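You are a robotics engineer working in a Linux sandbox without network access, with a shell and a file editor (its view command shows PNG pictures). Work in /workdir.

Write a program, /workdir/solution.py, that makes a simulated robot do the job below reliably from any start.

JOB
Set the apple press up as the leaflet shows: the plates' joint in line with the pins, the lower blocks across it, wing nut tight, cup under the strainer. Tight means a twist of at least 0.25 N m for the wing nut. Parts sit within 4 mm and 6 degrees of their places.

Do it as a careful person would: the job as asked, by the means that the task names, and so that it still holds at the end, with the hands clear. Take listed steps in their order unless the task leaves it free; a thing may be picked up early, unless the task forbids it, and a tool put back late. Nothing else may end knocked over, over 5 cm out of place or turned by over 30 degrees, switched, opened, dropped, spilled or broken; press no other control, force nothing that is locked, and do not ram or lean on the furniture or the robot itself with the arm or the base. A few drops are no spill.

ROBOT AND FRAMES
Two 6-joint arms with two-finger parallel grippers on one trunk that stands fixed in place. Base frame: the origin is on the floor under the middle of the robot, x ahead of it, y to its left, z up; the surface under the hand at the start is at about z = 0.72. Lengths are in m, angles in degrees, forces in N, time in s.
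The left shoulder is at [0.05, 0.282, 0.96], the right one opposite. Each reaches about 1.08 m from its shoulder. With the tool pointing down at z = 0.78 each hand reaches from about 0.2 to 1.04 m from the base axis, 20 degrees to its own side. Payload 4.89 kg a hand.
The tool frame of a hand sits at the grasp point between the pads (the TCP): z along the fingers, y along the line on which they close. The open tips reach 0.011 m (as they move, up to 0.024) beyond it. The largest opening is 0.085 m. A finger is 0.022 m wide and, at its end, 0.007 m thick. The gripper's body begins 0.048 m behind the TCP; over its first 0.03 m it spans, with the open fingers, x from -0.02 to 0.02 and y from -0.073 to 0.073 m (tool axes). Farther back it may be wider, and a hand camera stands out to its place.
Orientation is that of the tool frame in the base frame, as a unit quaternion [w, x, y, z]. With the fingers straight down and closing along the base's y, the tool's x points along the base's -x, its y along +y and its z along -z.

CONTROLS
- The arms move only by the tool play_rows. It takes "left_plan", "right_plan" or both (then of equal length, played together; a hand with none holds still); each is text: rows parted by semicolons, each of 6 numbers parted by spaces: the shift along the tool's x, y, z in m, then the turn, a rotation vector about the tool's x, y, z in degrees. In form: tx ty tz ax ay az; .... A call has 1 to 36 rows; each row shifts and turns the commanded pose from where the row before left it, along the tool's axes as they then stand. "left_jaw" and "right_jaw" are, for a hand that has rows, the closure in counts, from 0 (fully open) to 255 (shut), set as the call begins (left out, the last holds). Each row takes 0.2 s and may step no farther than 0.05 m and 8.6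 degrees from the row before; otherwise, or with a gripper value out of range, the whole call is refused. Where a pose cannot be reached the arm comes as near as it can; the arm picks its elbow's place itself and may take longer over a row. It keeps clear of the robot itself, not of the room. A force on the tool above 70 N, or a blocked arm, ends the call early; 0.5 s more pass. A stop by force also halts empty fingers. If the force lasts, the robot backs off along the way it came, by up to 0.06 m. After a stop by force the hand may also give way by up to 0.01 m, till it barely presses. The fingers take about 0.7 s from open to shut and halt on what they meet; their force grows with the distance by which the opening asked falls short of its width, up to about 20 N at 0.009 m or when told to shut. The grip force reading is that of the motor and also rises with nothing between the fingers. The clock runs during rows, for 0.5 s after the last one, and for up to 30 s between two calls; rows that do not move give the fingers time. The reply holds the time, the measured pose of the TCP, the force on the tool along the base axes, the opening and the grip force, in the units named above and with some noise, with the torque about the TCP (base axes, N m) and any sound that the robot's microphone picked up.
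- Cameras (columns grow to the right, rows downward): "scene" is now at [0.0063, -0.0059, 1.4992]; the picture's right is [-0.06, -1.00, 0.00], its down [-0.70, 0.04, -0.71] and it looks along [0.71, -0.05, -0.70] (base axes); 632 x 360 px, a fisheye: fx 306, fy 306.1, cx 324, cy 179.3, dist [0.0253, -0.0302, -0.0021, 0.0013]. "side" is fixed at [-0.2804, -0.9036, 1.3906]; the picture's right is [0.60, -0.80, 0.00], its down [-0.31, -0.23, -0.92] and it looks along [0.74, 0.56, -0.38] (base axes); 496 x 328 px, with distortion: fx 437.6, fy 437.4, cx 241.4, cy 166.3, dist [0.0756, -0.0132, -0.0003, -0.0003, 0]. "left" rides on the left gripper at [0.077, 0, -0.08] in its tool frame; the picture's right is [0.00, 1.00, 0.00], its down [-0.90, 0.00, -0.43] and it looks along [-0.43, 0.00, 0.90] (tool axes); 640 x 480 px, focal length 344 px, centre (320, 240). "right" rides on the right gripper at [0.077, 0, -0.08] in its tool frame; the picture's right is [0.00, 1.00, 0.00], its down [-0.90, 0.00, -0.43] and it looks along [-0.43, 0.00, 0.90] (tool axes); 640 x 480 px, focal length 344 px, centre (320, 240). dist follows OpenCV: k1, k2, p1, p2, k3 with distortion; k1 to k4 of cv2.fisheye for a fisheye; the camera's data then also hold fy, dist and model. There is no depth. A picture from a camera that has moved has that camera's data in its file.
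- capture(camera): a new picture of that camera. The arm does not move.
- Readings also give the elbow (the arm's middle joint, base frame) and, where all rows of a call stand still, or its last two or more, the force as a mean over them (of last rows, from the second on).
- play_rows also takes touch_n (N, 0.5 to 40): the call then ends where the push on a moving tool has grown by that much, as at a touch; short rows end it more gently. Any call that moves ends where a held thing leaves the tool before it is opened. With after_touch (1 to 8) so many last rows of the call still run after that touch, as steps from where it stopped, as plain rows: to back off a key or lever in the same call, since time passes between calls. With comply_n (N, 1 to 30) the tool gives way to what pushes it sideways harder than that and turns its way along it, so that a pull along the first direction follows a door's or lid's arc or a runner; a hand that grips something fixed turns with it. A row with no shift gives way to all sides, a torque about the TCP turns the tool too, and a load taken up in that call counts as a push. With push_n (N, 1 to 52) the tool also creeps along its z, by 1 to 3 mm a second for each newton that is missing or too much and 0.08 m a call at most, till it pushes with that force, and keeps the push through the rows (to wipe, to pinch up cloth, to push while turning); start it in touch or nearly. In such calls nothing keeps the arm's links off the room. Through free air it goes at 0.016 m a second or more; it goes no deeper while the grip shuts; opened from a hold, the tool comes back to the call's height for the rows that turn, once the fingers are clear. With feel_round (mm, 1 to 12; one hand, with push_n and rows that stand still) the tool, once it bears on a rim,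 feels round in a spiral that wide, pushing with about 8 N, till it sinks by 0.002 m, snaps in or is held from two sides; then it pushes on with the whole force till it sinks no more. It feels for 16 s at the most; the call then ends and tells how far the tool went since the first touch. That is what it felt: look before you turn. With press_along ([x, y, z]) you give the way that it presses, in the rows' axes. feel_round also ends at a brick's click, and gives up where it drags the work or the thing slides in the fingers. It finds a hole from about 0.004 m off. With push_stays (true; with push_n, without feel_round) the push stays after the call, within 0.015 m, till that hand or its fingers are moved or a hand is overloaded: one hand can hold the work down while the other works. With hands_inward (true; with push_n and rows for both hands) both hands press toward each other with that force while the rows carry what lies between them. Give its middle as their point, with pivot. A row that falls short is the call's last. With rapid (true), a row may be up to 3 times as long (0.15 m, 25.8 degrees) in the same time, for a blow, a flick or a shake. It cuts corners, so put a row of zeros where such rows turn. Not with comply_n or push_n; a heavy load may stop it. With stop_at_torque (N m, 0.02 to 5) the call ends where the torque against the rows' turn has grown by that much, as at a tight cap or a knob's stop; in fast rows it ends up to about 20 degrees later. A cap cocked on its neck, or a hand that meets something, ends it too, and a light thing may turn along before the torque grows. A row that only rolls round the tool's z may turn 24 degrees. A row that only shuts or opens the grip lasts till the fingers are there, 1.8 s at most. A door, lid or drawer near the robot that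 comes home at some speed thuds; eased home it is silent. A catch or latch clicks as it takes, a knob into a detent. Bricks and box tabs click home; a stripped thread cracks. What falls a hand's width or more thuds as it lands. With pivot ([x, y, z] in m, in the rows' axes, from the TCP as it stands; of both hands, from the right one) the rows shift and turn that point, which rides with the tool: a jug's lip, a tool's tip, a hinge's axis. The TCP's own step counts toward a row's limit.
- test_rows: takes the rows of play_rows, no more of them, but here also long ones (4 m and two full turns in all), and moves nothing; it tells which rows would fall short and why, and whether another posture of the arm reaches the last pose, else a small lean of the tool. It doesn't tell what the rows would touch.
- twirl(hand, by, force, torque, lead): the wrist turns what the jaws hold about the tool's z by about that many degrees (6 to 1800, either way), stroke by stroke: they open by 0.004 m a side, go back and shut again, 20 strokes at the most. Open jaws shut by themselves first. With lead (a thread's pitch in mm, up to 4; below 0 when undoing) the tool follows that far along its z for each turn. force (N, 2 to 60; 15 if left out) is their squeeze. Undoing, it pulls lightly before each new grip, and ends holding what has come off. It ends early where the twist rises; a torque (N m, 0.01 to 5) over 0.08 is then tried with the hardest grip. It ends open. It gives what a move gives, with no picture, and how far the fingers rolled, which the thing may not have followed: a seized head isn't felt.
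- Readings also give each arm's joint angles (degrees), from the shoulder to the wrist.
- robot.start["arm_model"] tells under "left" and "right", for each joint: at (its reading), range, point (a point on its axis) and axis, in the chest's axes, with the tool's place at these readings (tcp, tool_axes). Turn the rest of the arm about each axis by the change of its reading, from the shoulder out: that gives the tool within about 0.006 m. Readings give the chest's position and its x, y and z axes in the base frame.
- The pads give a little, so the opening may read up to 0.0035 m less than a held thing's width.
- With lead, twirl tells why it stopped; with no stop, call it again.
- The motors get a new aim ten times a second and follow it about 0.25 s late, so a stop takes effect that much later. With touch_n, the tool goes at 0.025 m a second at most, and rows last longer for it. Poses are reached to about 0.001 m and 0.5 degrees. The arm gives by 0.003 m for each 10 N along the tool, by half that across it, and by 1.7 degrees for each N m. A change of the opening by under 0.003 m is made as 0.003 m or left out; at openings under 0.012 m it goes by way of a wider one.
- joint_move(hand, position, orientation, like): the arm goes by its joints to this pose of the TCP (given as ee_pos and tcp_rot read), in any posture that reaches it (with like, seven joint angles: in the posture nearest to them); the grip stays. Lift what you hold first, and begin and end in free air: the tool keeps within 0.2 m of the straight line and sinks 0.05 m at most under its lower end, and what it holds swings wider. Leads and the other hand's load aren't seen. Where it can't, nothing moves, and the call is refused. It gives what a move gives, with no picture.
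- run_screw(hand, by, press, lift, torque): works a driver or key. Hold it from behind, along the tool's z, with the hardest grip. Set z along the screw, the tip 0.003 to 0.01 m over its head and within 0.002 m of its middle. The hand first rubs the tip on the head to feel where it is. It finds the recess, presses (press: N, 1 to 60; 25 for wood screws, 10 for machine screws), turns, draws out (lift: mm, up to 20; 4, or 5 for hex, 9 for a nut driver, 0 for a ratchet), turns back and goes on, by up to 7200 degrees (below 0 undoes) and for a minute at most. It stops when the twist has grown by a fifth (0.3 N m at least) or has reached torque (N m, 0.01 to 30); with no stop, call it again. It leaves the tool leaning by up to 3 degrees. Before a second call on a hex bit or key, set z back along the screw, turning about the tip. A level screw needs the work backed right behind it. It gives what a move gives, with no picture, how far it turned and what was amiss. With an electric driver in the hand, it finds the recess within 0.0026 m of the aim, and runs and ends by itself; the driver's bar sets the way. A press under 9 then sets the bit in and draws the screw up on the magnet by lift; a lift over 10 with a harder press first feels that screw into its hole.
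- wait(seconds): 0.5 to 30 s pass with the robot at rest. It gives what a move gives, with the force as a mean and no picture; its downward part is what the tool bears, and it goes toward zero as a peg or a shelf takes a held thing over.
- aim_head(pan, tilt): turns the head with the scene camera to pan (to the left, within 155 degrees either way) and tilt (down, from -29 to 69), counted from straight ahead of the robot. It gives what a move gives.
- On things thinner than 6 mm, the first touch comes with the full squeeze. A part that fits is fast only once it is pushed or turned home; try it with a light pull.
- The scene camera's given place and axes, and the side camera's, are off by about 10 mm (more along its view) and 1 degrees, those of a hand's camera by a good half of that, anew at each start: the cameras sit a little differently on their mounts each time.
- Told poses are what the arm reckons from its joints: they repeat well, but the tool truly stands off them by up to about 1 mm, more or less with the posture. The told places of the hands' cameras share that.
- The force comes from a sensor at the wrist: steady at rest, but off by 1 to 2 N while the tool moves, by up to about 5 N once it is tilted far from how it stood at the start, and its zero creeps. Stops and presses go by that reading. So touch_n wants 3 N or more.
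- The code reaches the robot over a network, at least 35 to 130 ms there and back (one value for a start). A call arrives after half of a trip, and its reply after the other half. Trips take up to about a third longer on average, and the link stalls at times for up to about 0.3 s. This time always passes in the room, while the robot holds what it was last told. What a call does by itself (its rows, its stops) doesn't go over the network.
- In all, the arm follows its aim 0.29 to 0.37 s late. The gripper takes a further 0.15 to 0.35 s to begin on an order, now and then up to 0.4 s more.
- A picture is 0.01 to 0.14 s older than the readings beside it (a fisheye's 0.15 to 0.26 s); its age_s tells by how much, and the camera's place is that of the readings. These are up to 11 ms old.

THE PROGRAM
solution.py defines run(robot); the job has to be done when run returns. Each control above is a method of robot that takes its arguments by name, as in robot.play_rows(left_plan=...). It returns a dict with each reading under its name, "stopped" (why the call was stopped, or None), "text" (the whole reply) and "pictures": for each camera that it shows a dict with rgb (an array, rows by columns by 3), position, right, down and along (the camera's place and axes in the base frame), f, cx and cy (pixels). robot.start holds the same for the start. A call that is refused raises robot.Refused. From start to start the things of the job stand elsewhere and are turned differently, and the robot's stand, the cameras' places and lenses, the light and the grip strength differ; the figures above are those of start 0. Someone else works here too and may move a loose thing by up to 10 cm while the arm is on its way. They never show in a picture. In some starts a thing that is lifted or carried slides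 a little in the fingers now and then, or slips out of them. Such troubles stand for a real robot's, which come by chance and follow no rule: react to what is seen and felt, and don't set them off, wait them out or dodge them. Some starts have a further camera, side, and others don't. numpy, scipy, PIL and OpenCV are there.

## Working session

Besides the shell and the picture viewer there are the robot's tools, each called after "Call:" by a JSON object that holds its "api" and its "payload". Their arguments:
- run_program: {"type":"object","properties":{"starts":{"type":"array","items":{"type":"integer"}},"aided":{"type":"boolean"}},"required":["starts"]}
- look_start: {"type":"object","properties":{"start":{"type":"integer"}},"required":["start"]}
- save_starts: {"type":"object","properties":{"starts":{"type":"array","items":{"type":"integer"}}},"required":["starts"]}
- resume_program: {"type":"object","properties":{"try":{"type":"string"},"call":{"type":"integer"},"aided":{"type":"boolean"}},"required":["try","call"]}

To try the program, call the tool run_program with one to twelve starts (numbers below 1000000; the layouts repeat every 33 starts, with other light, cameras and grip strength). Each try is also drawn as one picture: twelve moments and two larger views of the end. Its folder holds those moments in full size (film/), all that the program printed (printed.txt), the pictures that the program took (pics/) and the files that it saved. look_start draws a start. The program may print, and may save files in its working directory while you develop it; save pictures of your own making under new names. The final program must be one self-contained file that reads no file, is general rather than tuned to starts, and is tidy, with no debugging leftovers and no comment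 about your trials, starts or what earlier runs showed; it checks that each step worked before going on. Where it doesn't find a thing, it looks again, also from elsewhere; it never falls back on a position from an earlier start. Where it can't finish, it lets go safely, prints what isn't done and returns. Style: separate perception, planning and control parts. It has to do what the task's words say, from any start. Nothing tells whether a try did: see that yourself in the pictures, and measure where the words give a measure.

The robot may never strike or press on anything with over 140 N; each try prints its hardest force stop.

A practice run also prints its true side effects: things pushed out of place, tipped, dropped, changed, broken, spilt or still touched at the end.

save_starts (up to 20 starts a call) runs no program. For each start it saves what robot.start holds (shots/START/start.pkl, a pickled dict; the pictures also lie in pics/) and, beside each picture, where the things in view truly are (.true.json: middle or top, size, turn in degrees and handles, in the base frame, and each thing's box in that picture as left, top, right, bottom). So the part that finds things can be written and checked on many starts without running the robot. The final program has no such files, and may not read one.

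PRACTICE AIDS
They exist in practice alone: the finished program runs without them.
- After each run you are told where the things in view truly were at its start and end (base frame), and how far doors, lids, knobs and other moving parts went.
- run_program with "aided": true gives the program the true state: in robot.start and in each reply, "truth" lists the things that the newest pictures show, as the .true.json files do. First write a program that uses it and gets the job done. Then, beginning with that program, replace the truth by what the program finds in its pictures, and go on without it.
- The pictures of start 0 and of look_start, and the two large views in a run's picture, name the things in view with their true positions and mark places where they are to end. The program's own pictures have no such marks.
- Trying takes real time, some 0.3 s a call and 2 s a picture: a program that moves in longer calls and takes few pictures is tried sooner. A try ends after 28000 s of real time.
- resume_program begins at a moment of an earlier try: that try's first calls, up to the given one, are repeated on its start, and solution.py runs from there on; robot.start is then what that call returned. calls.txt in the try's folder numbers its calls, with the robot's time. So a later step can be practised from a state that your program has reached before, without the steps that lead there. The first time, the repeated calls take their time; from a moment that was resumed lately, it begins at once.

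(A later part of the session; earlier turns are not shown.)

```bash
cd /workdir; cat src/c_edges.py src/d_search.py
```

```text
# =============================================================================
# Perception: fitting models to the edges in a picture
# =============================================================================

CAMERA_IN_TOOL = pose((0.077, 0, -0.08), np.array([[0, -0.90229, -0.43113], [1, 0, 0], [0, -0.43113, 0.90229]]))
PAINT_NAMES = list(PAINTS)
PAINT_COLOURS = np.array([PAINTS[name] or (np.nan,) * 3 for name in PAINT_NAMES])
UNKNOWN = PAINT_NAMES.index("unknown")


def mount_pose(values):
    """A camera's offset from its told place, from millimetres and degrees."""
    return pose(np.asarray(values[:3]) / 1000, values[3:6])


@dataclass
class Lens:
    """What has been learnt about a camera."""
    mount: np.ndarray = field(default_factory=lambda: np.eye(4))  # its offset from its told place
    drift: np.ndarray = field(default_factory=lambda: np.eye(4))  # takes its arm's reckoning to that of the other arm
    white: np.ndarray = None  # the table's colour in its pictures


class View:
    """A picture with its camera. gap is the opening of the hand that carries the camera, if one does."""

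    def __init__(self, picture, lens, gap=None):
        self.lens, self.gap = lens, gap
        axes = Rotation.from_matrix(np.c_[picture["right"], picture["down"], picture["along"]]).as_matrix()
        self.given = pose(picture["position"], axes)
        self.focal, self.middle = picture["f"], np.array([picture["cx"], picture["cy"]]) - 0.5
        self.rgb = picture["rgb"]
        if picture.get("model") == "fisheye":
            fisheye = self.matrix
            self.middle = np.array([450.0, 250.0])
            self.rgb = cv2.fisheye.undistortImage(self.rgb, fisheye, np.array(picture["dist"]), Knew=self.matrix,
                                                  new_size=(900, 500))
        self.size = np.array(self.rgb.shape[1::-1])

    @property
    def told(self):
        return self.lens.drift @ self.given

    @property
    def tool(self):
        return self.told @ inverse(CAMERA_IN_TOOL)

    @property
    def camera(self):
        return self.told @ self.lens.mount

    @property
    def matrix(self):
        return np.array([[self.focal, 0, self.middle[0]], [0, self.focal, self.middle[1]], [0, 0, 1.0]])

    @property
    def image(self):
        """The colours as shares of the table's."""
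        white = table_colour(self.rgb) if self.lens.white is None else self.lens.white
        return cv2.GaussianBlur(self.rgb.astype(np.float32), (0, 0), 0.6) / white.astype(np.float32)

    def pixels(self, points):
        """Pixels of points that are given in the camera's frame."""
        return self.focal * points[..., :2] / np.maximum(points[..., 2:], 1e-3) + self.middle

    def rays(self, pixels, camera):
        flat = (pixels - self.middle) / self.focal
        return unit(np.c_[flat, np.ones(len(flat))]) @ camera[:3, :3].T

    def fingers(self):
        return [] if self.gap is None else finger_bodies(self.tool, self.gap)

    def clear(self, bodies):
        """A mask of the picture: 1 away from its border, the fingers and the bodies."""
        columns, rows = self.size // 4
        pixels = np.stack(np.meshgrid(np.arange(columns), np.arange(rows)), -1).reshape(-1, 2) * 4 + 1.5
        depth, _ = cast(self.camera[:3, 3], self.rays(pixels, self.camera), [*self.fingers(), *bodies])
        free = np.isinf(depth).reshape(rows, columns) & self.rgb[:4 * rows:4, :4 * columns:4].any(2)
        free = cv2.erode(free.astype(np.float32), np.ones((3, 3)), borderValue=0)
        return cv2.resize(free, tuple(map(int, self.size)))


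def table_colour(rgb):
    """The commonest light colour of a picture."""
    pixels = rgb[::4, ::4].reshape(-1, 3).astype(float)
    lightness = pixels.min(1)
    return np.median(pixels[lightness >= np.percentile(lightness, 70)], axis=0)


def cast(eye, rays, bodies):
    """Distance and paint of what rays meet first among bodies, each a shape and a pose."""
    depth, paint = np.full(len(rays), np.inf), np.zeros(len(rays), int)
    for shape, at in bodies:
        local_eye, local_rays = carry(inverse(at), eye), rays @ at[:3, :3]
        for solid in shape:
            reach = solid.hit(local_eye, local_rays)
            nearer = reach < depth
            depth[nearer], paint[nearer] = reach[nearer], PAINT_NAMES.index(solid.paint)
    return depth, paint


def sample(image, pixels):
    pixels = pixels.astype(np.float32)
    return cv2.remap(image, pixels[..., 0], pixels[..., 1], cv2.INTER_LINEAR, borderMode=cv2.BORDER_REPLICATE)


class Trace:
    """The visible edge points of one body in one view, and the steps in colour found across them."""

    def __init__(self, view, image, camera, body, bodies, span):
        shape, at = body
        eye = camera[:3, 3]
        edges = [(*edge, k, j) for k, solid in enumerate(shape)
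                 for j, edge in enumerate(solid.edges(carry(inverse(at), eye)))]
        points, tangents = (np.vstack([edge[i] for edge in edges]) for i in (0, 1))
        source = np.vstack([np.tile(edge[2:], (len(edge[0]), 1)) for edge in edges])
        seen = carry(inverse(camera) @ at, points)
        pixels = view.pixels(seen)
        along = view.pixels(carry(inverse(camera) @ at, points + 0.001 * tangents)) - pixels
        rays = carry(at, points) - eye
        reach = np.linalg.norm(rays, axis=1)
        keep = (seen[:, 2] > 0.03) & (pixels > 4).all(1) & (pixels < view.size - 5).all(1)
        keep &= np.linalg.norm(along, axis=1) * reach > 0.0002 * view.focal
        keep[keep] = cast(eye, unit(rays[keep]), bodies)[0] > reach[keep] - 0.0008
        along = unit(along[keep])
        normals = np.c_[-along[:, 1], along[:, 0]]
        ahead, behind = (cast(eye, view.rays(pixels[keep] + s * normals, camera), bodies)[1] for s in (0.8, -0.8))
        clear = (ahead != UNKNOWN) & (behind != UNKNOWN)
        keep[keep] = clear
        self.view, self.points, self.source, self.pixels = view, points[keep], source[keep], pixels[keep]
        self.normals = normals[clear]
        self.contrast = (PAINT_COLOURS[ahead] - PAINT_COLOURS[behind])[clear]
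        self.outline = (ahead != behind)[clear]
        self.offsets = np.arange(-span - 1, span + 1.01, 0.5)
        self.steps = self.strengths = np.zeros((len(self.points), 1))
        if len(self.points):
            self.search(image, along[clear])

    def search(self, image, along):
        """Notes place and strength of every step in colour of the expected kind across each point."""
        grid = self.pixels[:, None] + self.offsets[None, :, None] * self.normals[:, None]
        profile = sum(sample(image, grid + s * along[:, None]) for s in (-1.2, 0, 1.2)) / 3
        slope = profile[:, 2:] - profile[:, :-2]
        known = np.nan_to_num(np.linalg.norm(self.contrast, axis=1)) > 0.2
        signed = np.einsum("nsc,nc->ns", slope, unit(np.nan_to_num(self.contrast)))
        response = np.where(known[:, None], signed, np.linalg.norm(slope, axis=2))
        left, mid, right = response[:, :-2], response[:, 1:-1], response[:, 2:]
        peak = (mid > left) & (mid >= right) & (mid > 0.015)
        self.steps = self.offsets[2:-2] + 0.25 * (left - right) / np.minimum(left - 2 * mid + right, -1e-9) * peak
        strength = np.where(peak, mid, 0)
        self.strengths = strength ** 2 / (strength ** 2 + 0.07 ** 2) * np.where(self.outline, 1, 0.5)[:, None]

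    def moved(self, body_in_camera):
        """How far each point has moved across its edge, in pixels."""
        return ((self.view.pixels(carry(body_in_camera, self.points)) - self.pixels) * self.normals).sum(1)

    def matches(self, moved, width):
        """The likeliest step for each point, and its weight."""
        likely = self.strengths * np.exp(-0.5 * ((self.steps - moved[:, None]) / width) ** 2)
        best = likely.argmax(1)[:, None]
        return np.take_along_axis(self.steps, best, 1)[:, 0], np.take_along_axis(likely, best, 1)[:, 0]


@dataclass
class Fit:
    values: np.ndarray
    support: float  # how much of the visible outline lies on edges of the picture, 0 to 1
    points: int  # how many outline points were visible
    traces: list


def fit_edges(views, stage, start, spread, spans, context=()):
    """Finds the values for which stage(values, view), a camera pose and bodies, agrees best with the views.

    spread tells how far each value may lie from start; spans are the search widths in pixels, round by round.
    """
    start, spread = np.array(start, float), np.array(spread, float)
    values, images = start.copy(), [view.image for view in views]

    def motions(trial):
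        staged = [stage(trial, view) for view in views]
        placed = [inverse(camera) @ at for camera, bodies in staged for _, at in bodies]
        return [trace.moved(at) for trace, at in zip(traces, placed)]

    def matched(moved, width):
        pairs = [trace.matches(part, width) for trace, part in zip(traces, moved)]
        return (np.concatenate(column) for column in zip(*pairs))

    for span in spans:
        traces = []
        for view, image in zip(views, images):
            camera, bodies = stage(values, view)
            others = [body for body in view.fingers() if not any(body[0] is shape for shape, _ in bodies)]
            traces += [Trace(view, image, camera, body, [*bodies, *context, *others], span) for body in bodies]
        cuts = np.cumsum([len(trace.points) for trace in traces])[:-1]
        slopes = np.array([np.concatenate(motions(values + 0.01 * step)) / 0.01 for step in np.diag(spread)]).T
        change = np.zeros(len(values))
        for width in np.geomspace(span / 2, max(span / 5, 0.7), 8):
            targets, weights = matched(np.split(slopes @ change, cuts), width)
            weighted = slopes.T * weights / max(1.5, width ** 2)
            change = np.linalg.solve(weighted @ slopes + np.eye(len(values)),
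                                     weighted @ targets - (values - start) / spread)
        values = values + change * spread
    _, weights = matched(motions(values), 1.2)
    outline = np.concatenate([trace.outline for trace in traces])
    return Fit(values, float(weights[outline].sum() / max(outline.sum(), 1)), int(outline.sum()), traces)


# =============================================================================
# Perception: searching pictures for things
# =============================================================================


def band(values, low, high, soft):
    return np.clip(np.minimum(values - low, high - values) / soft + 0.5, 0, 1)


def cue(paint, image):
    """How well the colours of an image agree with a paint, from 0 to 1."""
    red, green, blue = (image[..., k] + 0.01 for k in range(3))
    warm, yellow, light = (red - green) / (red + green), (green - blue) / (green + blue), (red + green + blue) / 3
    if paint == "red":
        return band(warm, 0.25, 2, 0.08)
    if paint == "brass":
        return band(yellow, 0.32, 2, 0.1) * band(warm, -0.05, 0.27, 0.06)
    if paint == "iron":
        return band(light, -1, 0.3, 0.1) * band(warm, -0.12, 0.1, 0.06)
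    if paint == "green":
        return band(warm, -1, -0.022, 0.03)
    if paint == "steel":
        return band(light, 0.2, 0.8, 0.15) * band(warm, -0.06, 0.06, 0.04) * band(yellow, -0.15, 0.08, 0.05)
    if paint == "print":
        return band(np.minimum(green, blue), -1, 0.68, 0.35)
    wood = band(warm, 0.055, 0.26, 0.04) * band(yellow, 0.07, 0.38, 0.06)
    return wood * (band(light, -1, 0.46, 0.15) if paint == "walnut" else band(light, 0.24, 2, 0.15))


def oriented_edges(image, soft):
    """Two maps of the edges in an image: the cosine and sine of twice their direction, times their strength."""
    across, along = (cv2.Sobel(image, cv2.CV_32F, *way, scale=0.125).reshape(*image.shape[:2], -1)
                     for way in ((1, 0), (0, 1)))
    xx, yy, xy = (across ** 2).mean(2), (along ** 2).mean(2), (across * along).mean(2)
    return (xx - yy) / (xx + yy + soft ** 2), 2 * xy / (xx + yy + soft ** 2)


class Area:
    """A level grid in a frame: x runs along its columns, y along its rows."""

    def __init__(self, frame, low, high, cell):
        self.cell, self.frame = cell, frame @ pose((*low, 0))
        self.size = tuple(int(n) + 1 for n in np.round(np.subtract(high, low) / cell))

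    @classmethod
    def around(cls, frame, reach, cell):
        return cls(frame, (-reach, -reach), (reach, reach), cell)

    def points(self):
        columns, rows = np.meshgrid(*map(np.arange, self.size))
        return carry(self.frame, self.cell * np.c_[columns.ravel(), rows.ravel(), np.zeros(rows.size)])


def top_of(bodies, points):
    """Height and paint of bodies as seen from straight above some points; the height is NaN beside them."""
    eye = points.mean(0) + (0, 0, 100)
    rays = unit(points - eye)
    depth, paint = cast(eye, rays, bodies)
    return np.where(np.isfinite(depth), eye[2] + np.minimum(depth, 200) * rays[:, 2], np.nan), paint


class Pattern:
    """What a thing looks like from above: weighted marks for its paints and edges, on level layers."""

    def __init__(self, bodies, paints, reach, cell, layer, edge_share=0.5, surround=0.8):
        self.cell, self.layers = cell, []
        area = Area.around(np.eye(4), reach, cell)
        height, paint = (values.reshape(area.size) for values in top_of(bodies, area.points()))
        points = area.points()[:, :2].reshape(*area.size, 2)
        nearest = height[tuple(distance_transform_edt(np.isnan(height), return_indices=True)[1])]
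        for name in paints:
            shown = (paint == PAINT_NAMES.index(name)).astype(np.float32)
            weights = shown - surround * cv2.GaussianBlur(shown, (0, 0), 4)
            weights *= (1 - edge_share) / len(paints) / weights[weights > 0].sum()
            self.add(name, points, weights, nearest, layer)
        if edge_share:
            relief = np.nan_to_num(height).astype(np.float32)
            cosine, sine = oriented_edges(np.minimum(relief, 0.004) + 0.1 * relief, 0.0005)
            weights = cosine + 1j * sine
            self.add("edge", points, weights * edge_share / np.abs(weights).sum(), cv2.dilate(relief, np.ones((3, 3))), layer)

    def add(self, name, points, weights, heights, layer):
        used = np.abs(weights) > 0.03 * np.abs(weights).max()
        levels = np.round(heights / layer)
        for level in np.unique(levels[used]):
            here = used & (levels == level)
            if np.abs(weights[here]).sum() > 0.02 * np.abs(weights).sum():
                self.layers.append((name, round(float(heights[here].mean()) / 0.003) * 0.003, points[here], weights[here]))

    def kernel(self, points, weights, yaw):
        half = int(np.ceil(np.linalg.norm(points, axis=1).max() / self.cell))
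        cells = np.round(points @ turn((0, 0, yaw))[:2, :2].T / self.cell).astype(int) + half
        kernel = np.zeros((2 * half + 1,) * 2, np.float32)
        np.add.at(kernel, (cells[:, 1], cells[:, 0]), weights)
        return kernel


class Mosaic:
    """Views laid together on level planes, without their fingers and the hiding bodies."""

    def __init__(self, views, area, hiding=()):
        self.area, self.planes, self.cues = area, {}, {}
        self.views = [(view, np.dstack([view.image, view.clear(hiding)])) for view in views]

    def plane(self, height):
        """The colours at a height over the area, and where any view shows them."""
        if height not in self.planes:
            area, total = self.area, 0
            grid = np.array([[area.cell, 0, 0], [0, area.cell, 0], [0, 0, height], [0, 0, 1]])
            xs, ys = (np.arange(n, dtype=np.float32) for n in area.size)
            for view, layers in self.views:
                warp = view.matrix @ (inverse(view.camera) @ area.frame)[:3] @ grid
                laid = cv2.warpPerspective(layers, warp, area.size, flags=cv2.INTER_LINEAR | cv2.WARP_INVERSE_MAP)
                ahead = np.add.outer(warp[2, 1] * ys, warp[2, 0] * xs) > -warp[2, 2]
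                x, y, z = map(float, carry(inverse(area.frame), view.camera[:3, 3]))
                squared = np.add.outer((area.cell * ys - y) ** 2, (area.cell * xs - x) ** 2) + (height - z) ** 2
                weight = cv2.blur(laid[..., 3], (7, 7)) * laid[..., 3] ** 2 * ahead / squared ** 4
                laid[..., 3] = 1
                total = total + laid * weight[..., None]
            self.planes[height] = total[..., :3] / np.maximum(total[..., 3:], 1e-12), total[..., 3] > 1e-6
        return self.planes[height]

    def cue(self, name, height):
        if (name, height) not in self.cues:
            image, seen = self.plane(height)
            inner = cv2.erode(seen.astype(np.float32), np.ones((3, 3)))
            maps = oriented_edges(image, 0.025) if name == "edge" else [cue(name, image)]
            self.cues[name, height] = [one * inner for one in maps]
        return self.cues[name, height]

    def sweep(self, pattern, yaws, count, spacing):
        """The best few places for a pattern, as scores and poses on the area."""
        scores = np.zeros((len(yaws), *self.area.size[::-1]), np.float32)
        for score, yaw in zip(scores, yaws):
            for name, height, points, weights in pattern.layers:
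                turned = weights * np.exp(2j * np.radians(yaw)) if name == "edge" else weights
                for values, part in zip(self.cue(name, height), (turned.real, turned.imag)):
                    score += cv2.filter2D(values, -1, pattern.kernel(points, part, yaw), borderType=cv2.BORDER_CONSTANT)
        best, found = scores.max(0), []
        for _ in range(count):
            _, score, _, (column, row) = cv2.minMaxLoc(best)
            yaw = yaws[scores[:, row, column].argmax()]
            found.append((score, self.area.frame @ upright(self.area.cell * column, self.area.cell * row, 0, yaw)))
            cv2.circle(best, (column, row), int(spacing / self.area.cell), -1, -1)
        return found
```

```bash
cd /workdir; cat src/e_scene.py
```

```text
# =============================================================================
# Perception: what is where
# =============================================================================

TABLE_HEIGHT = 0.72
WORK_LOW, WORK_HIGH = np.array([-0.57, -0.35]), np.array([0.67, 0.42])  # the table top, in the press's frame
PRESS_SCORE, LEAFLET_SCORE = 0.38, 0.36  # the least scores at which they count as found
RESTS = {  # how each thing can rest on a level surface, and the turn after which it looks the same; the usual way first
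    **{kind: [(np.eye(4), PERIODS.get(kind, 0))] for kind in COUNTS},
    "pin": [(pose((0, 0, 0.004)), 0), (pose((-0.035, 0, 0.003), (0, 85, 0)), 360)],
}


def nudged(at, values, centre):
    """A pose, shifted by millimetres and turned about a point by degrees."""
    return pose(centre + np.asarray(values[:3]) / 1000, values[3:6]) @ pose(-centre) @ at


@cache
def pattern_of(kind, rest=0):
    if kind == "press":
        return Pattern([(PRESS, np.eye(4))], ["red", "oak"], 0.26, 0.006, 0.03, edge_share=0)
    if kind == "leaflet":
        return Pattern(leaflet_bodies(np.eye(4)), ["print"], 0.27, 0.008, 0.015, edge_share=0, surround=1.05)
    return Pattern([(SHAPES[kind], RESTS[kind][rest][0])], [SHAPES[kind][0].paint], 0.09, 0.002, 0.008)


def find_press(views, near=None):
    """The score and rough pose of the press: anywhere before the robot, or near a pose."""
    if near is None:
        area, yaws = Area(upright(z=TABLE_HEIGHT), (0, -1.1), (1.4, 1.1), 0.006), np.arange(0, 360, 10)
    else:
        area, yaws = Area.around(near, 0.3, 0.006), np.arange(-10, 11, 2)
    return Mosaic(views, area).sweep(pattern_of("press"), yaws, 1, 0.1)[0]


def find_leaflet(views, press):
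    """The score and pose of the leaflet, which stands behind the press."""
    mosaic = Mosaic(views, Area(press, (-0.7, -0.1), (0.8, 0.6), 0.008), [(PRESS, press)])
    return mosaic.sweep(pattern_of("leaflet"), np.arange(-40, 41, 3), 1, 0.1)[0]


def best_shift(view, bodies, context, shifts):
    """Of some shifts of bodies along the camera's axes, the one that lays their outlines best on the picture's edges."""
    image, camera = view.image, view.camera
    traces = [Trace(view, image, camera, body, [*bodies, *context], 1) for body in bodies]
    points = np.vstack([carry(inverse(camera) @ at, trace.points) for trace, (_, at) in zip(traces, bodies)])
    angles = 2 * np.radians(bearing(np.vstack([trace.normals for trace in traces])))
    edges = cv2.GaussianBlur(np.dstack(oriented_edges(image, 0.02)), (0, 0), 1.3)
    scores = [(sample(edges, view.pixels(points + some[:, None])) * np.c_[np.cos(angles), np.sin(angles)]).sum((1, 2))
              for some in np.array_split(shifts, len(shifts) // 4000 + 1)]
    return shifts[np.concatenate(scores).argmax()]


def pads_of(view):
    return [(PAD, at) for at in finger_poses(view.tool, view.gap)]


def calibrate_by_pads(view):
    """Finds the place of a hand's camera on its mount from its own finger pads."""
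    toward = unit(carry(inverse(CAMERA_IN_TOOL), (0, 0, 0)))
    steps = lattice(np.arange(-0.013, 0.0131, 0.0007), np.arange(-0.013, 0.0131, 0.0007), np.arange(-0.027, 0.027, 0.0015))
    view.lens.mount = np.eye(4)
    shift = best_shift(view, pads_of(view), view.fingers(), steps @ np.array([(1, 0, 0), (0, 1, 0), toward]))
    fit = fit_edges([view], lambda values, view: (view.told @ mount_pose(values), pads_of(view)),
                    [*(-1000 * shift), 0, 0, 0], [2, 2, 2, 0.4, 0.4, 0.4], [5, 3, 2])
    view.lens.mount = mount_pose(fit.values)
    return fit


def calibrate_by_press(views, press):
    """Fits the mount of a hand's camera together with the press. Returns the pose of the press and the fit."""
    lens = views[0].lens

    def placed(values):
        return nudged(press, [*values[6:9], 0, 0, values[9]], press[:3, 3])

    def stage(values, view):
        return view.told @ mount_pose(values), [(PRESS, placed(values)), *pads_of(view)]

    start = [*(1000 * lens.mount[:3, 3]), *turn_of(lens.mount), 0, 0, 0, 0]
    fit = fit_edges(views, stage, start, [1.5, 1.5, 1.5, 0.6, 0.6, 0.6, 8, 8, 3, 3], [14, 8, 4, 2.5])
    lens.mount = mount_pose(fit.values)
    return placed(fit.values), fit


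def colour_match(view, body, context):
    """How well a body's colours agree with a view, and how large a share of the body the view shows."""
    shape, at = body
    corners = view.pixels(carry(inverse(view.camera) @ at, corners_of(shape)))
    low, high = corners.min(0), corners.max(0)
    pixels = lattice(*np.linspace(low, high, 28).T)
    eye, rays = view.camera[:3, 3], view.rays(pixels, view.camera)
    depth, paint = cast(eye, rays, [body])
    shown = (depth < cast(eye, rays, [*context, *view.fingers()])[0]) & ((pixels > 0) & (pixels < view.size - 1)).all(1)
    main = shown & (paint == PAINT_NAMES.index(shape[0].paint))
    if main.sum() < 4:
        return 0.0, 0.0
    share = main.sum() / (paint == PAINT_NAMES.index(shape[0].paint)).sum()
    return float(cue(shape[0].paint, sample(view.image, pixels[main][None])).mean()), float(share)


@dataclass
class Sighting:
    at: np.ndarray
    support: float
    colour: float

    @property
    def score(self):
        return self.support * self.colour ** 0.5


def views_of(views, body, context, count=3):
    """The nearest few views that show a good part of a body."""
    middle = carry(body[1], middle_of(body[0]))
    ahead = [view for view in views if unit(carry(inverse(view.camera), middle))[2] > 0.6]
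    ahead.sort(key=lambda view: length(view.camera[:3, 3] - middle))
    return list(itertools.islice((view for view in ahead if colour_match(view, body, context)[1] > 0.4), count))


def sight(views, kind, at, context, spread, spans, frame=np.eye(4), centre=None):
    """Fits a thing near a pose. spread is in millimetres and degrees, along the axes of a frame."""
    shape, local = SHAPES[kind], inverse(frame) @ at
    centre = carry(local, middle_of(shape) if centre is None else centre)
    fit = fit_edges(views, lambda values, view: (view.camera, [(shape, frame @ nudged(local, values, centre))]),
                    np.zeros(6), spread, spans, context)
    at = frame @ nudged(local, fit.values, centre)
    colour = max(colour_match(view, (shape, at), context)[0] for view in views)
    return Sighting(at, fit.support if fit.points >= 12 else 0.0, colour)


def sight_held(view, kind, held, contact, context):
    """Fits a part in the fingers, between which it may have slid or swung. Returns its pose in the tool's frame."""
    at = view.tool @ held
    across = view.tool[:3, 1]
    ahead = unit(np.cross(across, at[:3, 2]))
    frame = pose(rotation=np.c_[ahead, across, np.cross(ahead, across)])
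    swivel = 3 if kind == "plate" else 0.4
    firm = sight([view], kind, at, context, (0.3, 0.25, 0.1, 0.3, 0.1, swivel), [4, 2.5], frame, contact)
    slid = sight([view], kind, at, context, (4, 0.3, 4, 0.5, 6, swivel), [16, 9, 5, 2.5], frame, contact)
    best = slid if slid.support > firm.support + 0.2 else firm
    print("held", kind, [(round(s.support, 2), ((inverse(at) @ s.at)[:3, 3] * 1e3).round(1).tolist(), turn_of(inverse(at) @ s.at).round(1).tolist()) for s in (firm, slid)])
    return inverse(view.tool) @ best.at


def overlap(a, b):
    """Whether two bodies take up the same room."""
    def inner_points(shape, at):
        return carry(at, 0.7 * corners_of(shape[:1]) + 0.3 * middle_of(shape[:1]))
    return min(distance_to(a, inner_points(*b)).min(), distance_to(b, inner_points(*a)).min()) < -0.0005


@dataclass(eq=False)
class Part:
    kind: str
    at: np.ndarray = None  # None while its place is not known, or a hand holds it
    last: np.ndarray = None  # the point at which it was last known to be
    seat: object = None

    @property
    def body(self):
        return SHAPES[self.kind], self.at

    def distance(self, at):
        """How far a pose is from where the part was last known to be."""
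        return 9.0 if self.last is None else length(self.last - at[:3, 3])

    def lose(self, place=None):
        self.last, self.at, self.seat = self.at[:3, 3] if place is None else place, None, None


class Scene:
    """What is known of the press, the leaflet and the parts."""

    ON_TABLE = (6, 6, 0.4, 0.2, 0.2, 8)
    GOOD = 0.33

    def __init__(self, press):
        self.press, self.leaflet = press, None
        self.parts = [Part(kind) for kind, count in COUNTS.items() for _ in range(count)]

    def fixtures(self):
        return [(PRESS, self.press), *([] if self.leaflet is None else leaflet_bodies(self.leaflet)[:1])]

    def bodies(self, but=None):
        return self.fixtures() + [part.body for part in self.parts if part.at is not None and part is not but]

    def loose(self, kind=None):
        return [part for part in self.parts if part.at is not None and part.seat is None and kind in (None, part.kind)]

    def missing(self, kind=None):
        return [part for part in self.parts if part.at is None and kind in (None, part.kind)]

    def in_view(self, views, point, reach):
        """The loose parts near a point that some views ought to show."""
        return [part for part in self.loose()
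                if length(part.at[:2, 3] - point[:2]) < reach and views_of(views, part.body, self.bodies(part))]

    def detect(self, views, area, doubted=()):
        """Searches an area for the missing parts, and for some whose places are in doubt."""
        hints = [(part.kind, part.at) for part in doubted]
        for part in doubted:
            part.lose()
        mosaic = Mosaic(views, area, self.fixtures())
        for kind, rest in [(kind, rest) for rest in (0, 1) for kind in COUNTS if rest < len(RESTS[kind])]:
            if self.missing(kind):
                lying, period = RESTS[kind][rest]
                yaws = np.arange(0, max(period, 1), 12)
                seeds = mosaic.sweep(pattern_of(kind, rest), yaws, len(self.missing(kind)) + 3, 0.02)
                self.adopt(kind, [at @ lying for score, at in seeds if score > 0.15], views, self.ON_TABLE,
                           [at for name, at in hints if name == kind and rest == 0])

    def adopt(self, kind, seeds, views, spread, hints=()):
        """Takes the seeds that fit best for the missing parts of a kind. Hints are earlier poses: glare cannot refute them."""
        def taken(at):
            return any(overlap((SHAPES[kind], at), part.body) for part in self.parts
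                       if part.at is not None and {kind, part.kind} != {"pin", "holder"})

        context, sightings = self.bodies(), []
        for index, at in enumerate([*hints, *seeds]):
            showing = [] if taken(at) else views_of(views, (SHAPES[kind], at), context)
            if showing:
                seen = sight(showing, kind, at, context, spread, [9, 5, 2.5])
                if index < len(hints) and apart(seen.at, at) < 0.004:
                    seen.colour = max(seen.colour, 0.8)
                sightings.append(seen)
        for seen in sorted(sightings, key=lambda seen: -seen.score):
            if seen.score > self.GOOD and self.missing(kind) and not taken(seen.at):
                min(self.missing(kind), key=lambda part: part.distance(seen.at)).at = seen.at
```

```bash
cd /workdir; cat src/f_reach.py src/h_control.py
```

```text
# =============================================================================
# Planning: reach and clearance
# =============================================================================

POINTING_DOWN = np.diag([-1.0, 1.0, -1.0])
ROOM_LOW, ROOM_HIGH = np.array([-0.76, -2.0]), np.array([2.0, 0.53])  # where the arms may be, in the press's frame
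TRUNK = [box("unknown", (-0.15, 0.17), (-0.52, 0.52), (0, 0.99), 0)], np.eye(4)


def tool_pose(place, yaw=0.0, pitch=0.0):
    """A tool pointing down with its camera behind it as seen along yaw, tipped forward by pitch."""
    return pose(place, turn((0, 0, yaw)) @ turn((0, -pitch, 0)) @ POINTING_DOWN)


def tip_pose(tip, yaw, pitch, gap):
    """The tool pose that brings the middle between the finger tips to a point."""
    return tool_pose(tip, yaw, pitch) @ pose((0, 0, -tip_reach(gap)))


def yaw_and_tilt(tool):
    """A tool's turn about the vertical, and the rotation vector of what remains."""
    rotation = tool[:3, :3] @ POINTING_DOWN
    _, _, z, w = Rotation.from_matrix(rotation).as_quat()
    yaw = wrapped(2 * np.degrees(np.arctan2(z, w)))
    return yaw, turn_of(turn((0, 0, -yaw)) @ rotation)


def gripper_cloud(gap):
    """Points on the gripper in the tool's frame; the fourth column is the room that each needs."""
    side, tip = gap / 2, tip_reach(gap)

    def bar(half_width, a, b, count, room):
        stations = np.linspace(a, b, count)
        return [(x, s * y, z, room) for x in np.linspace(-half_width, half_width, 3) for y, z in stations for s in (1, -1)]

    pads = lattice(np.linspace(-0.011, 0.011, 5), (side, side + 0.007, -side, -side - 0.007),
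                   tip - np.array([0, 0.008, 0.02, 0.0375]), [0.001])
    return np.vstack([
        pads,
        bar(0.009, (side + 0.0135, tip - 0.0065), (side + 0.0135, tip - 0.042), 4, 0.0015),
        bar(0.0135, (side + 0.02, tip - 0.042), (side + 0.032, tip - 0.048), 2, 0.003),
        bar(0.017, (side + 0.036, tip - 0.056), (0.074, -0.075), 4, 0.005),
        bar(0.017, (0.072, -0.09), (0.045, -0.1), 3, 0.005),
        bar(0.0195, (side + 0.002, tip - 0.046), (0.004, -0.05), 4, 0.003),
        [(*(r * heading(a)), z, 0.008) for r, z in ((0.0375, -0.095), (0.0375, -0.12), (0.04, -0.15), (0.042, -0.18))
         for a in range(0, 360, 30)],
        lattice((-0.057, -0.04), (-0.017, 0, 0.017), (-0.125, -0.105, -0.085), [0.006]),
        lattice((0.05, 0.066, 0.082, 0.099), (-0.02, 0, 0.02), (-0.119, -0.1, -0.08), [0.006])])


def load_cloud(shape, held):
    """Points on a held thing, in the tool's frame."""
    corners = corners_of(shape)
    edges = [points for solid in shape if isinstance(solid, Prism) for points, _ in solid.rims]
    points = np.vstack([corners, np.vstack(edges)[::3]]) if edges else corners
    return np.c_[carry(held, points), np.full(len(points), 0.001)]


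def spread_out(tools, cloud):
    """A cloud at each of several tool poses."""
    points = np.einsum("nij,mj->nmi", tools[:, :3, :3], cloud[:, :3]) + tools[:, None, :3, 3]
    return np.concatenate([points, np.broadcast_to(cloud[:, 3:], (len(tools), len(cloud), 1))], axis=2)


class Kinematics:
    """One arm in its elbow-up posture."""

    UPPER, FORE = 0.425, 0.392

    def __init__(self, model, chest):
        points, axes, tcp = np.array(model["point"]), np.array(model["axis"]), np.array(model["tcp"])
        self.base = np.array(chest) + points[0]
        self.sense = float(np.sign(axes[0, 2]))
        self.offset = float((points[5] - points[0]) @ axes[1])
        self.wrist = float((points[5] - tcp) @ axes[5]) * self.sense
        self.hand = float((tcp - points[5]) @ np.array(model["tool_axes"])[:, 2])

    def swing(self, tools):
        wrist = tools[:, :2, 3] - self.hand * tools[:, :2, 2] - self.base[:2]
        return bearing(wrist) - np.degrees(np.arcsin(np.clip(self.offset / np.linalg.norm(wrist, axis=1), -1, 1)))

    def solve(self, tools):
        """For tool poses: the strain of each (infinite if out of reach), the wrist's roll, and balls along the arm."""
        wrist = tools[:, :3, 3] - self.hand * tools[:, :3, 2] - self.base
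        swing, flat = self.swing(tools), np.zeros(len(tools))
        ahead, left = np.c_[heading(swing), flat], np.c_[heading(swing + 90), flat]
        link = unit(np.cross(tools[:, :3, 2], left))
        knuckle = wrist - self.wrist * link
        out, rise = (knuckle * ahead).sum(1), knuckle[:, 2]
        cosine = np.clip((out ** 2 + rise ** 2 - self.UPPER ** 2 - self.FORE ** 2) / (2 * self.UPPER * self.FORE), -1, 1)
        bend = np.degrees(np.arccos(cosine))
        lift = np.arctan2(out, rise) - np.arctan2(self.FORE * np.sqrt(1 - cosine ** 2), self.UPPER + self.FORE * cosine)
        roll = np.degrees(np.arctan2((tools[:, :3, 1] * link).sum(1), -(tools[:, :3, 0] * link).sum(1)))
        sideways = np.abs((tools[:, :3, 2] * left).sum(1))
        reached = (bend > 14) & (bend < 146) & (np.abs(roll) < 168) & (sideways < 0.85) & (out > 0.08) & (lift > -1.0)
        strain = (np.maximum(36 - bend, 0) / 14) ** 2 + (np.maximum(bend - 130, 0) / 12) ** 2 + 0.6 * (roll / 130) ** 2
        elbow = self.UPPER * (np.sin(lift)[:, None] * ahead + np.outer(np.cos(lift), (0, 0, 1)))
        forearm_end = knuckle - 0.95 * self.offset * left
        chain = [elbow + share * (forearm_end - elbow) for share in np.linspace(0, 1, 10)]
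        chain += [(forearm_end + knuckle) / 2, knuckle, (knuckle + wrist) / 2, wrist, wrist + 0.04 * tools[:, :3, 2]]
        chain += [share * elbow + self.offset * left for share in (0.6, 0.8, 1.0)]
        balls = np.stack(chain, 1) + self.base
        return np.where(reached, strain, np.inf), roll, np.concatenate([balls, np.full((*balls.shape[:2], 1), 0.066)], 2)


def home_pose(kinematics, press):
    """Where an arm waits: drawn in, high, and turned aside from the press as far as the walls allow."""
    angles = bearing(press[:2, 3]) - kinematics.sense * np.array([40, 30, 20, 10, 0])
    homes = np.array([tool_pose((*(kinematics.base[:2] + 0.35 * heading(angle)), TABLE_HEIGHT + 0.39),
                                angle - 22 * kinematics.sense) for angle in angles])
    clear = Obstacles(press, []).clearance(kinematics.solve(homes)[2] + (0, 0, 0, 0.04)) > 0
    return homes[clear.argmax() if clear.any() else -1]


def parked_body(kinematics, home):
    """The room that a waiting arm takes up."""
    balls = kinematics.solve(home[None])[2][0, :, :3]
    return [Round("unknown", 0.11, z - 0.11, z + 0.11, at=(x, y), spacing=0)
            for x, y, z in [*balls[:-3:3], *balls[-3:], home[:3, 3] + (0, 0, 0.08)]], np.eye(4)


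class Obstacles:
    """The table, the walls and some bodies."""

    FAR = 0.012

    def __init__(self, press, bodies):
        self.press, self.floor, self.bodies = press, press[2, 3], bodies
        self.boxes = [carry(at, corners_of(shape)) for shape, at in bodies]
        self.boxes = [(corners.min(0), corners.max(0)) for corners in self.boxes]

    def clearance(self, clouds):
        """The least room left around each of several clouds, up to FAR."""
        points, room = clouds[..., :3].reshape(-1, 3), clouds[..., 3].ravel()
        level = carry(inverse(self.press), points)
        walls = np.minimum(level[:, :2] - ROOM_LOW, ROOM_HIGH - level[:, :2]).min(1)
        gaps = np.minimum(walls, level[:, 2] + np.where(room <= 0.001, 0.0002, 0)) - room
        gaps[(room <= 0.0015) & (gaps > 0)] = self.FAR
        for body, (low, high) in zip(self.bodies, self.boxes):
            near = np.flatnonzero(np.maximum(low - points, points - high).max(1) < room + self.FAR)
            if len(near):
                gaps[near] = np.minimum(gaps[near], distance_to(body, points[near]) - room[near])
        return np.minimum(gaps.reshape(len(clouds), -1).min(1), self.FAR)

    @cached_property
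    def relief(self):
        """A map of the heights that a travelling hand has to stay over."""
        area = Area(self.press, (-0.9, -0.6), (0.9, 0.7), 0.005)
        points = area.points()
        heights = np.full(len(points), self.floor)
        for body, (low, high) in zip(self.bodies, self.boxes):
            near = np.flatnonzero(np.maximum(low - points, points - high)[:, :2].max(1) < 0.005)
            if len(near):
                heights[near] = np.fmax(heights[near], top_of([body], points[near])[0])
        heights = heights.reshape(area.size[::-1]).astype(np.float32)
        return area, [cv2.dilate(heights, cv2.getStructuringElement(cv2.MORPH_ELLIPSE, (n, n))) for n in (9, 27)]

    def shortfall(self, clouds, least):
        """How far each cloud has to rise to pass over everything, and over the least height."""
        area, (fine, coarse) = self.relief
        cells = np.round(carry(inverse(area.frame), clouds[..., :3])[..., :2] / area.cell).astype(int)
        columns, rows = np.clip(cells, 0, np.array(area.size) - 1).transpose(2, 0, 1)
        room = clouds[..., 3]
        ground = np.where(room > 0.03, coarse[rows, columns], fine[rows, columns])
        return (np.maximum(ground + 0.012, self.floor + least) + room - clouds[..., 2]).max(1)


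def sweep_between(kinematics, start, end, bow):
    """Poses from start to end on an arc round the shoulder, bowed inward, with the wrist within its range."""
    ends = np.array([start, end])
    offsets = ends[:, :2, 3] - kinematics.base[:2]
    swings, (yaws, tilts) = kinematics.swing(ends), zip(*map(yaw_and_tilt, ends))
    values = np.c_[np.linalg.norm(offsets, axis=1), bearing(offsets), ends[:, 2, 3],
                   swings + wrapped(np.array(yaws) - swings), np.array(tilts)]
    change = np.abs(values[1] - values[0])
    count = int(max((length(end[:3, 3] - start[:3, 3]) + 2 * bow) / 0.02, length(change[3:]) / 6)) + 2
    poses = []
    for share in np.linspace(0, 1, count):
        out, angle, z, yaw, *tilt = values[0] + share * (values[1] - values[0])
        place = kinematics.base[:2] + (out - bow * np.sin(np.pi * share) ** 0.7) * heading(angle)
        poses.append(pose((*place, z), turn((0, 0, yaw)) @ turn(tilt) @ POINTING_DOWN))
    return np.array(poses)


def plan_travel(kinematics, obstacles, start, end, cloud, least, stay_low=False):
    """Poses from start to end over the obstacles and at least so high over the table, or None."""
    best, least_cost = None, np.inf
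    for bow in (0, 0.06, 0.14, 0.24):
        tools = sweep_between(kinematics, start, end, bow)
        steps = np.linalg.norm(np.diff(tools[:, :2, 3], axis=0), axis=1)
        run = np.r_[0, np.cumsum(steps)]
        if stay_low:
            tools[1:-1, 2, 3] = min(start[2, 3], end[2, 3])
        for _ in range(3):
            clouds = np.concatenate([spread_out(tools, cloud), kinematics.solve(tools)[2]], axis=1)
            needed = tools[:, 2, 3] + np.maximum(obstacles.shortfall(clouds, least), 0)
            needed = (needed - 2.0 * np.abs(run[:, None] - run)).max(1)
            tools[:, 2, 3] = np.minimum(np.maximum.accumulate(needed), np.maximum.accumulate(needed[::-1])[::-1])
        strain, roll, balls = kinematics.solve(tools)
        cost = run[-1] + 2 * tools[:, 2, 3].max() + 0.02 * strain.max()
        if cost < least_cost and np.abs(np.diff(roll)).max() < 40:
            if obstacles.clearance(np.concatenate([spread_out(tools, cloud), balls], axis=1)).min() > 0:
                best, least_cost = tools, cost
                if tools[:, 2, 3].max() <= max(tools[0, 2, 3], tools[-1, 2, 3]):
                    break
    return None if best is None else [best[0], best[0], *best[1:-1:1 if stay_low else 2], best[-1], best[-1], end]


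# =============================================================================
# Control: the arms
# =============================================================================

WIDEST = 0.085


class Mishap(Exception):
    """Something did not go as planned; the step may be tried again."""


class Slipped(Mishap):
    """The held part has left the fingers."""


class Link:
    """The robot with its latest readings."""

    def __init__(self, robot):
        self.robot, self.reading = robot, robot.start
        self.arms = [Arm(self, hand) for hand in ("left", "right")]
        self.head = Lens()

    def call(self, name, **arguments):
        try:
            self.reading = getattr(self.robot, name)(**arguments)
        except self.robot.Refused as refusal:
            raise Mishap(f"{name} was refused: {refusal}") from refusal
        return self.reading["stopped"]

    def rest(self, seconds=0.5):
        self.call("wait", seconds=seconds)

    def picture(self, camera):
        return self.robot.capture(camera=camera)["pictures"][camera]

    def overview(self):
        return View(self.picture("scene"), self.head)


def row_between(a, b):
    step = inverse(a) @ b
    return " ".join(f"{value:.5f}" for value in (*step[:3, 3], *turn_of(step)))


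class Arm:
    """One arm with its gripper and camera."""

    def __init__(self, link, hand):
        self.link, self.hand, self.lens = link, hand, Lens()
        self.kinematics = Kinematics(link.reading["arm_model"][hand], link.reading["chest position"])
        self.aim = self.tool  # the commanded pose
        self.holding = 0.0  # the width of what is in the fingers

    def read(self, name):
        return np.array(self.link.reading[f"{self.hand}_{name}"])

    @property
    def tool(self):
        rotation = Rotation.from_quat(np.roll(self.read("tcp_rot"), -1)).as_matrix()
        return self.lens.drift @ pose(self.read("ee_pos"), rotation)

    @property
    def gap(self):
        return float(self.read("finger_gap"))

    def twist(self, centre):
        """The moment on the resting tool about an upright axis."""
        lever, force = self.tool[:2, 3] - centre, self.read("mean force")
        return float(lever[0] * force[1] - lever[1] * force[0] + self.read("wrist_torque")[2])

    def play(self, poses, gap=None, **options):
        """Plays one row to each pose. Returns whether a touch ended it."""
        if gap is not None:
            options[f"{self.hand}_jaw"] = int(np.clip(round((WIDEST - gap) / 0.000333), 0, 255))
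        for first in range(0, len(poses), 36):
            some = poses[first:first + 36]
            options[f"{self.hand}_plan"] = "; ".join(map(row_between, [self.aim, *some], some))
            stopped = self.link.call("play_rows", **options)
            self.aim = self.tool if stopped or "push_n" in options else some[-1]
            if self.holding and (self.gap < self.holding - 0.007 or "left the tool" in (stopped or "")):
                self.holding = 0.0
                raise Slipped("the part has slipped out of the fingers")
            if stopped and "touch_n" not in options and "push_n" not in options:
                raise Mishap(stopped)
            if stopped:
                return True
        return False

    def rows_through(self, poses, step):
        rows = []
        for a, b in zip([self.aim, *poses], poses):
            count = int(max(length(b[:3, 3] - a[:3, 3]) / step, length(turn_of(inverse(a) @ b)) / 8)) + 1
            rows += [blend(a, b, (k + 1) / count) for k in range(count)]
        return rows

    def move(self, poses, gap=None, step=0.04):
        """Moves through free air, and makes sure that it has arrived."""
        self.play(self.rows_through(poses, step), gap)
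        for tolerance in (0.002, 0.004):
            if length(self.tool[:3, 3] - poses[-1][:3, 3]) < tolerance and length(turn_of(inverse(self.tool) @ poses[-1])) < 2:
                return
            self.correct(poses[-1])
        raise Mishap(f"the {self.hand} arm fell short")

    def correct(self, target):
        """Lets the arm settle, then takes out what it stands off a pose."""
        self.link.rest()
        self.aim = self.tool
        self.play(self.rows_through([target], 0.02))

    def feel(self, poses, force=5.0, step=0.004):
        """Moves slowly till the end or a touch. Returns whether it touched."""
        return self.play(self.rows_through(poses, step), touch_n=force)

    def set_gap(self, gap):
        self.holding = 0.0
        for _ in range(3):
            self.play([self.aim] * 2, gap)
            if self.gap > gap - 0.002 and self.gap < gap + 0.003:
                return

    def grip(self, width):
        """Shuts the jaws. Returns whether something of that width is in them."""
        for _ in range(3):
            self.play([self.aim] * 3, 0.0)
            if self.read("grip_force") > 10:
                break
        self.holding = width if abs(self.gap - width) < 0.004 else 0.0
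        return bool(self.holding)

    def look(self):
        self.link.rest()
        return View(self.link.picture(self.hand), self.lens, self.gap)
```

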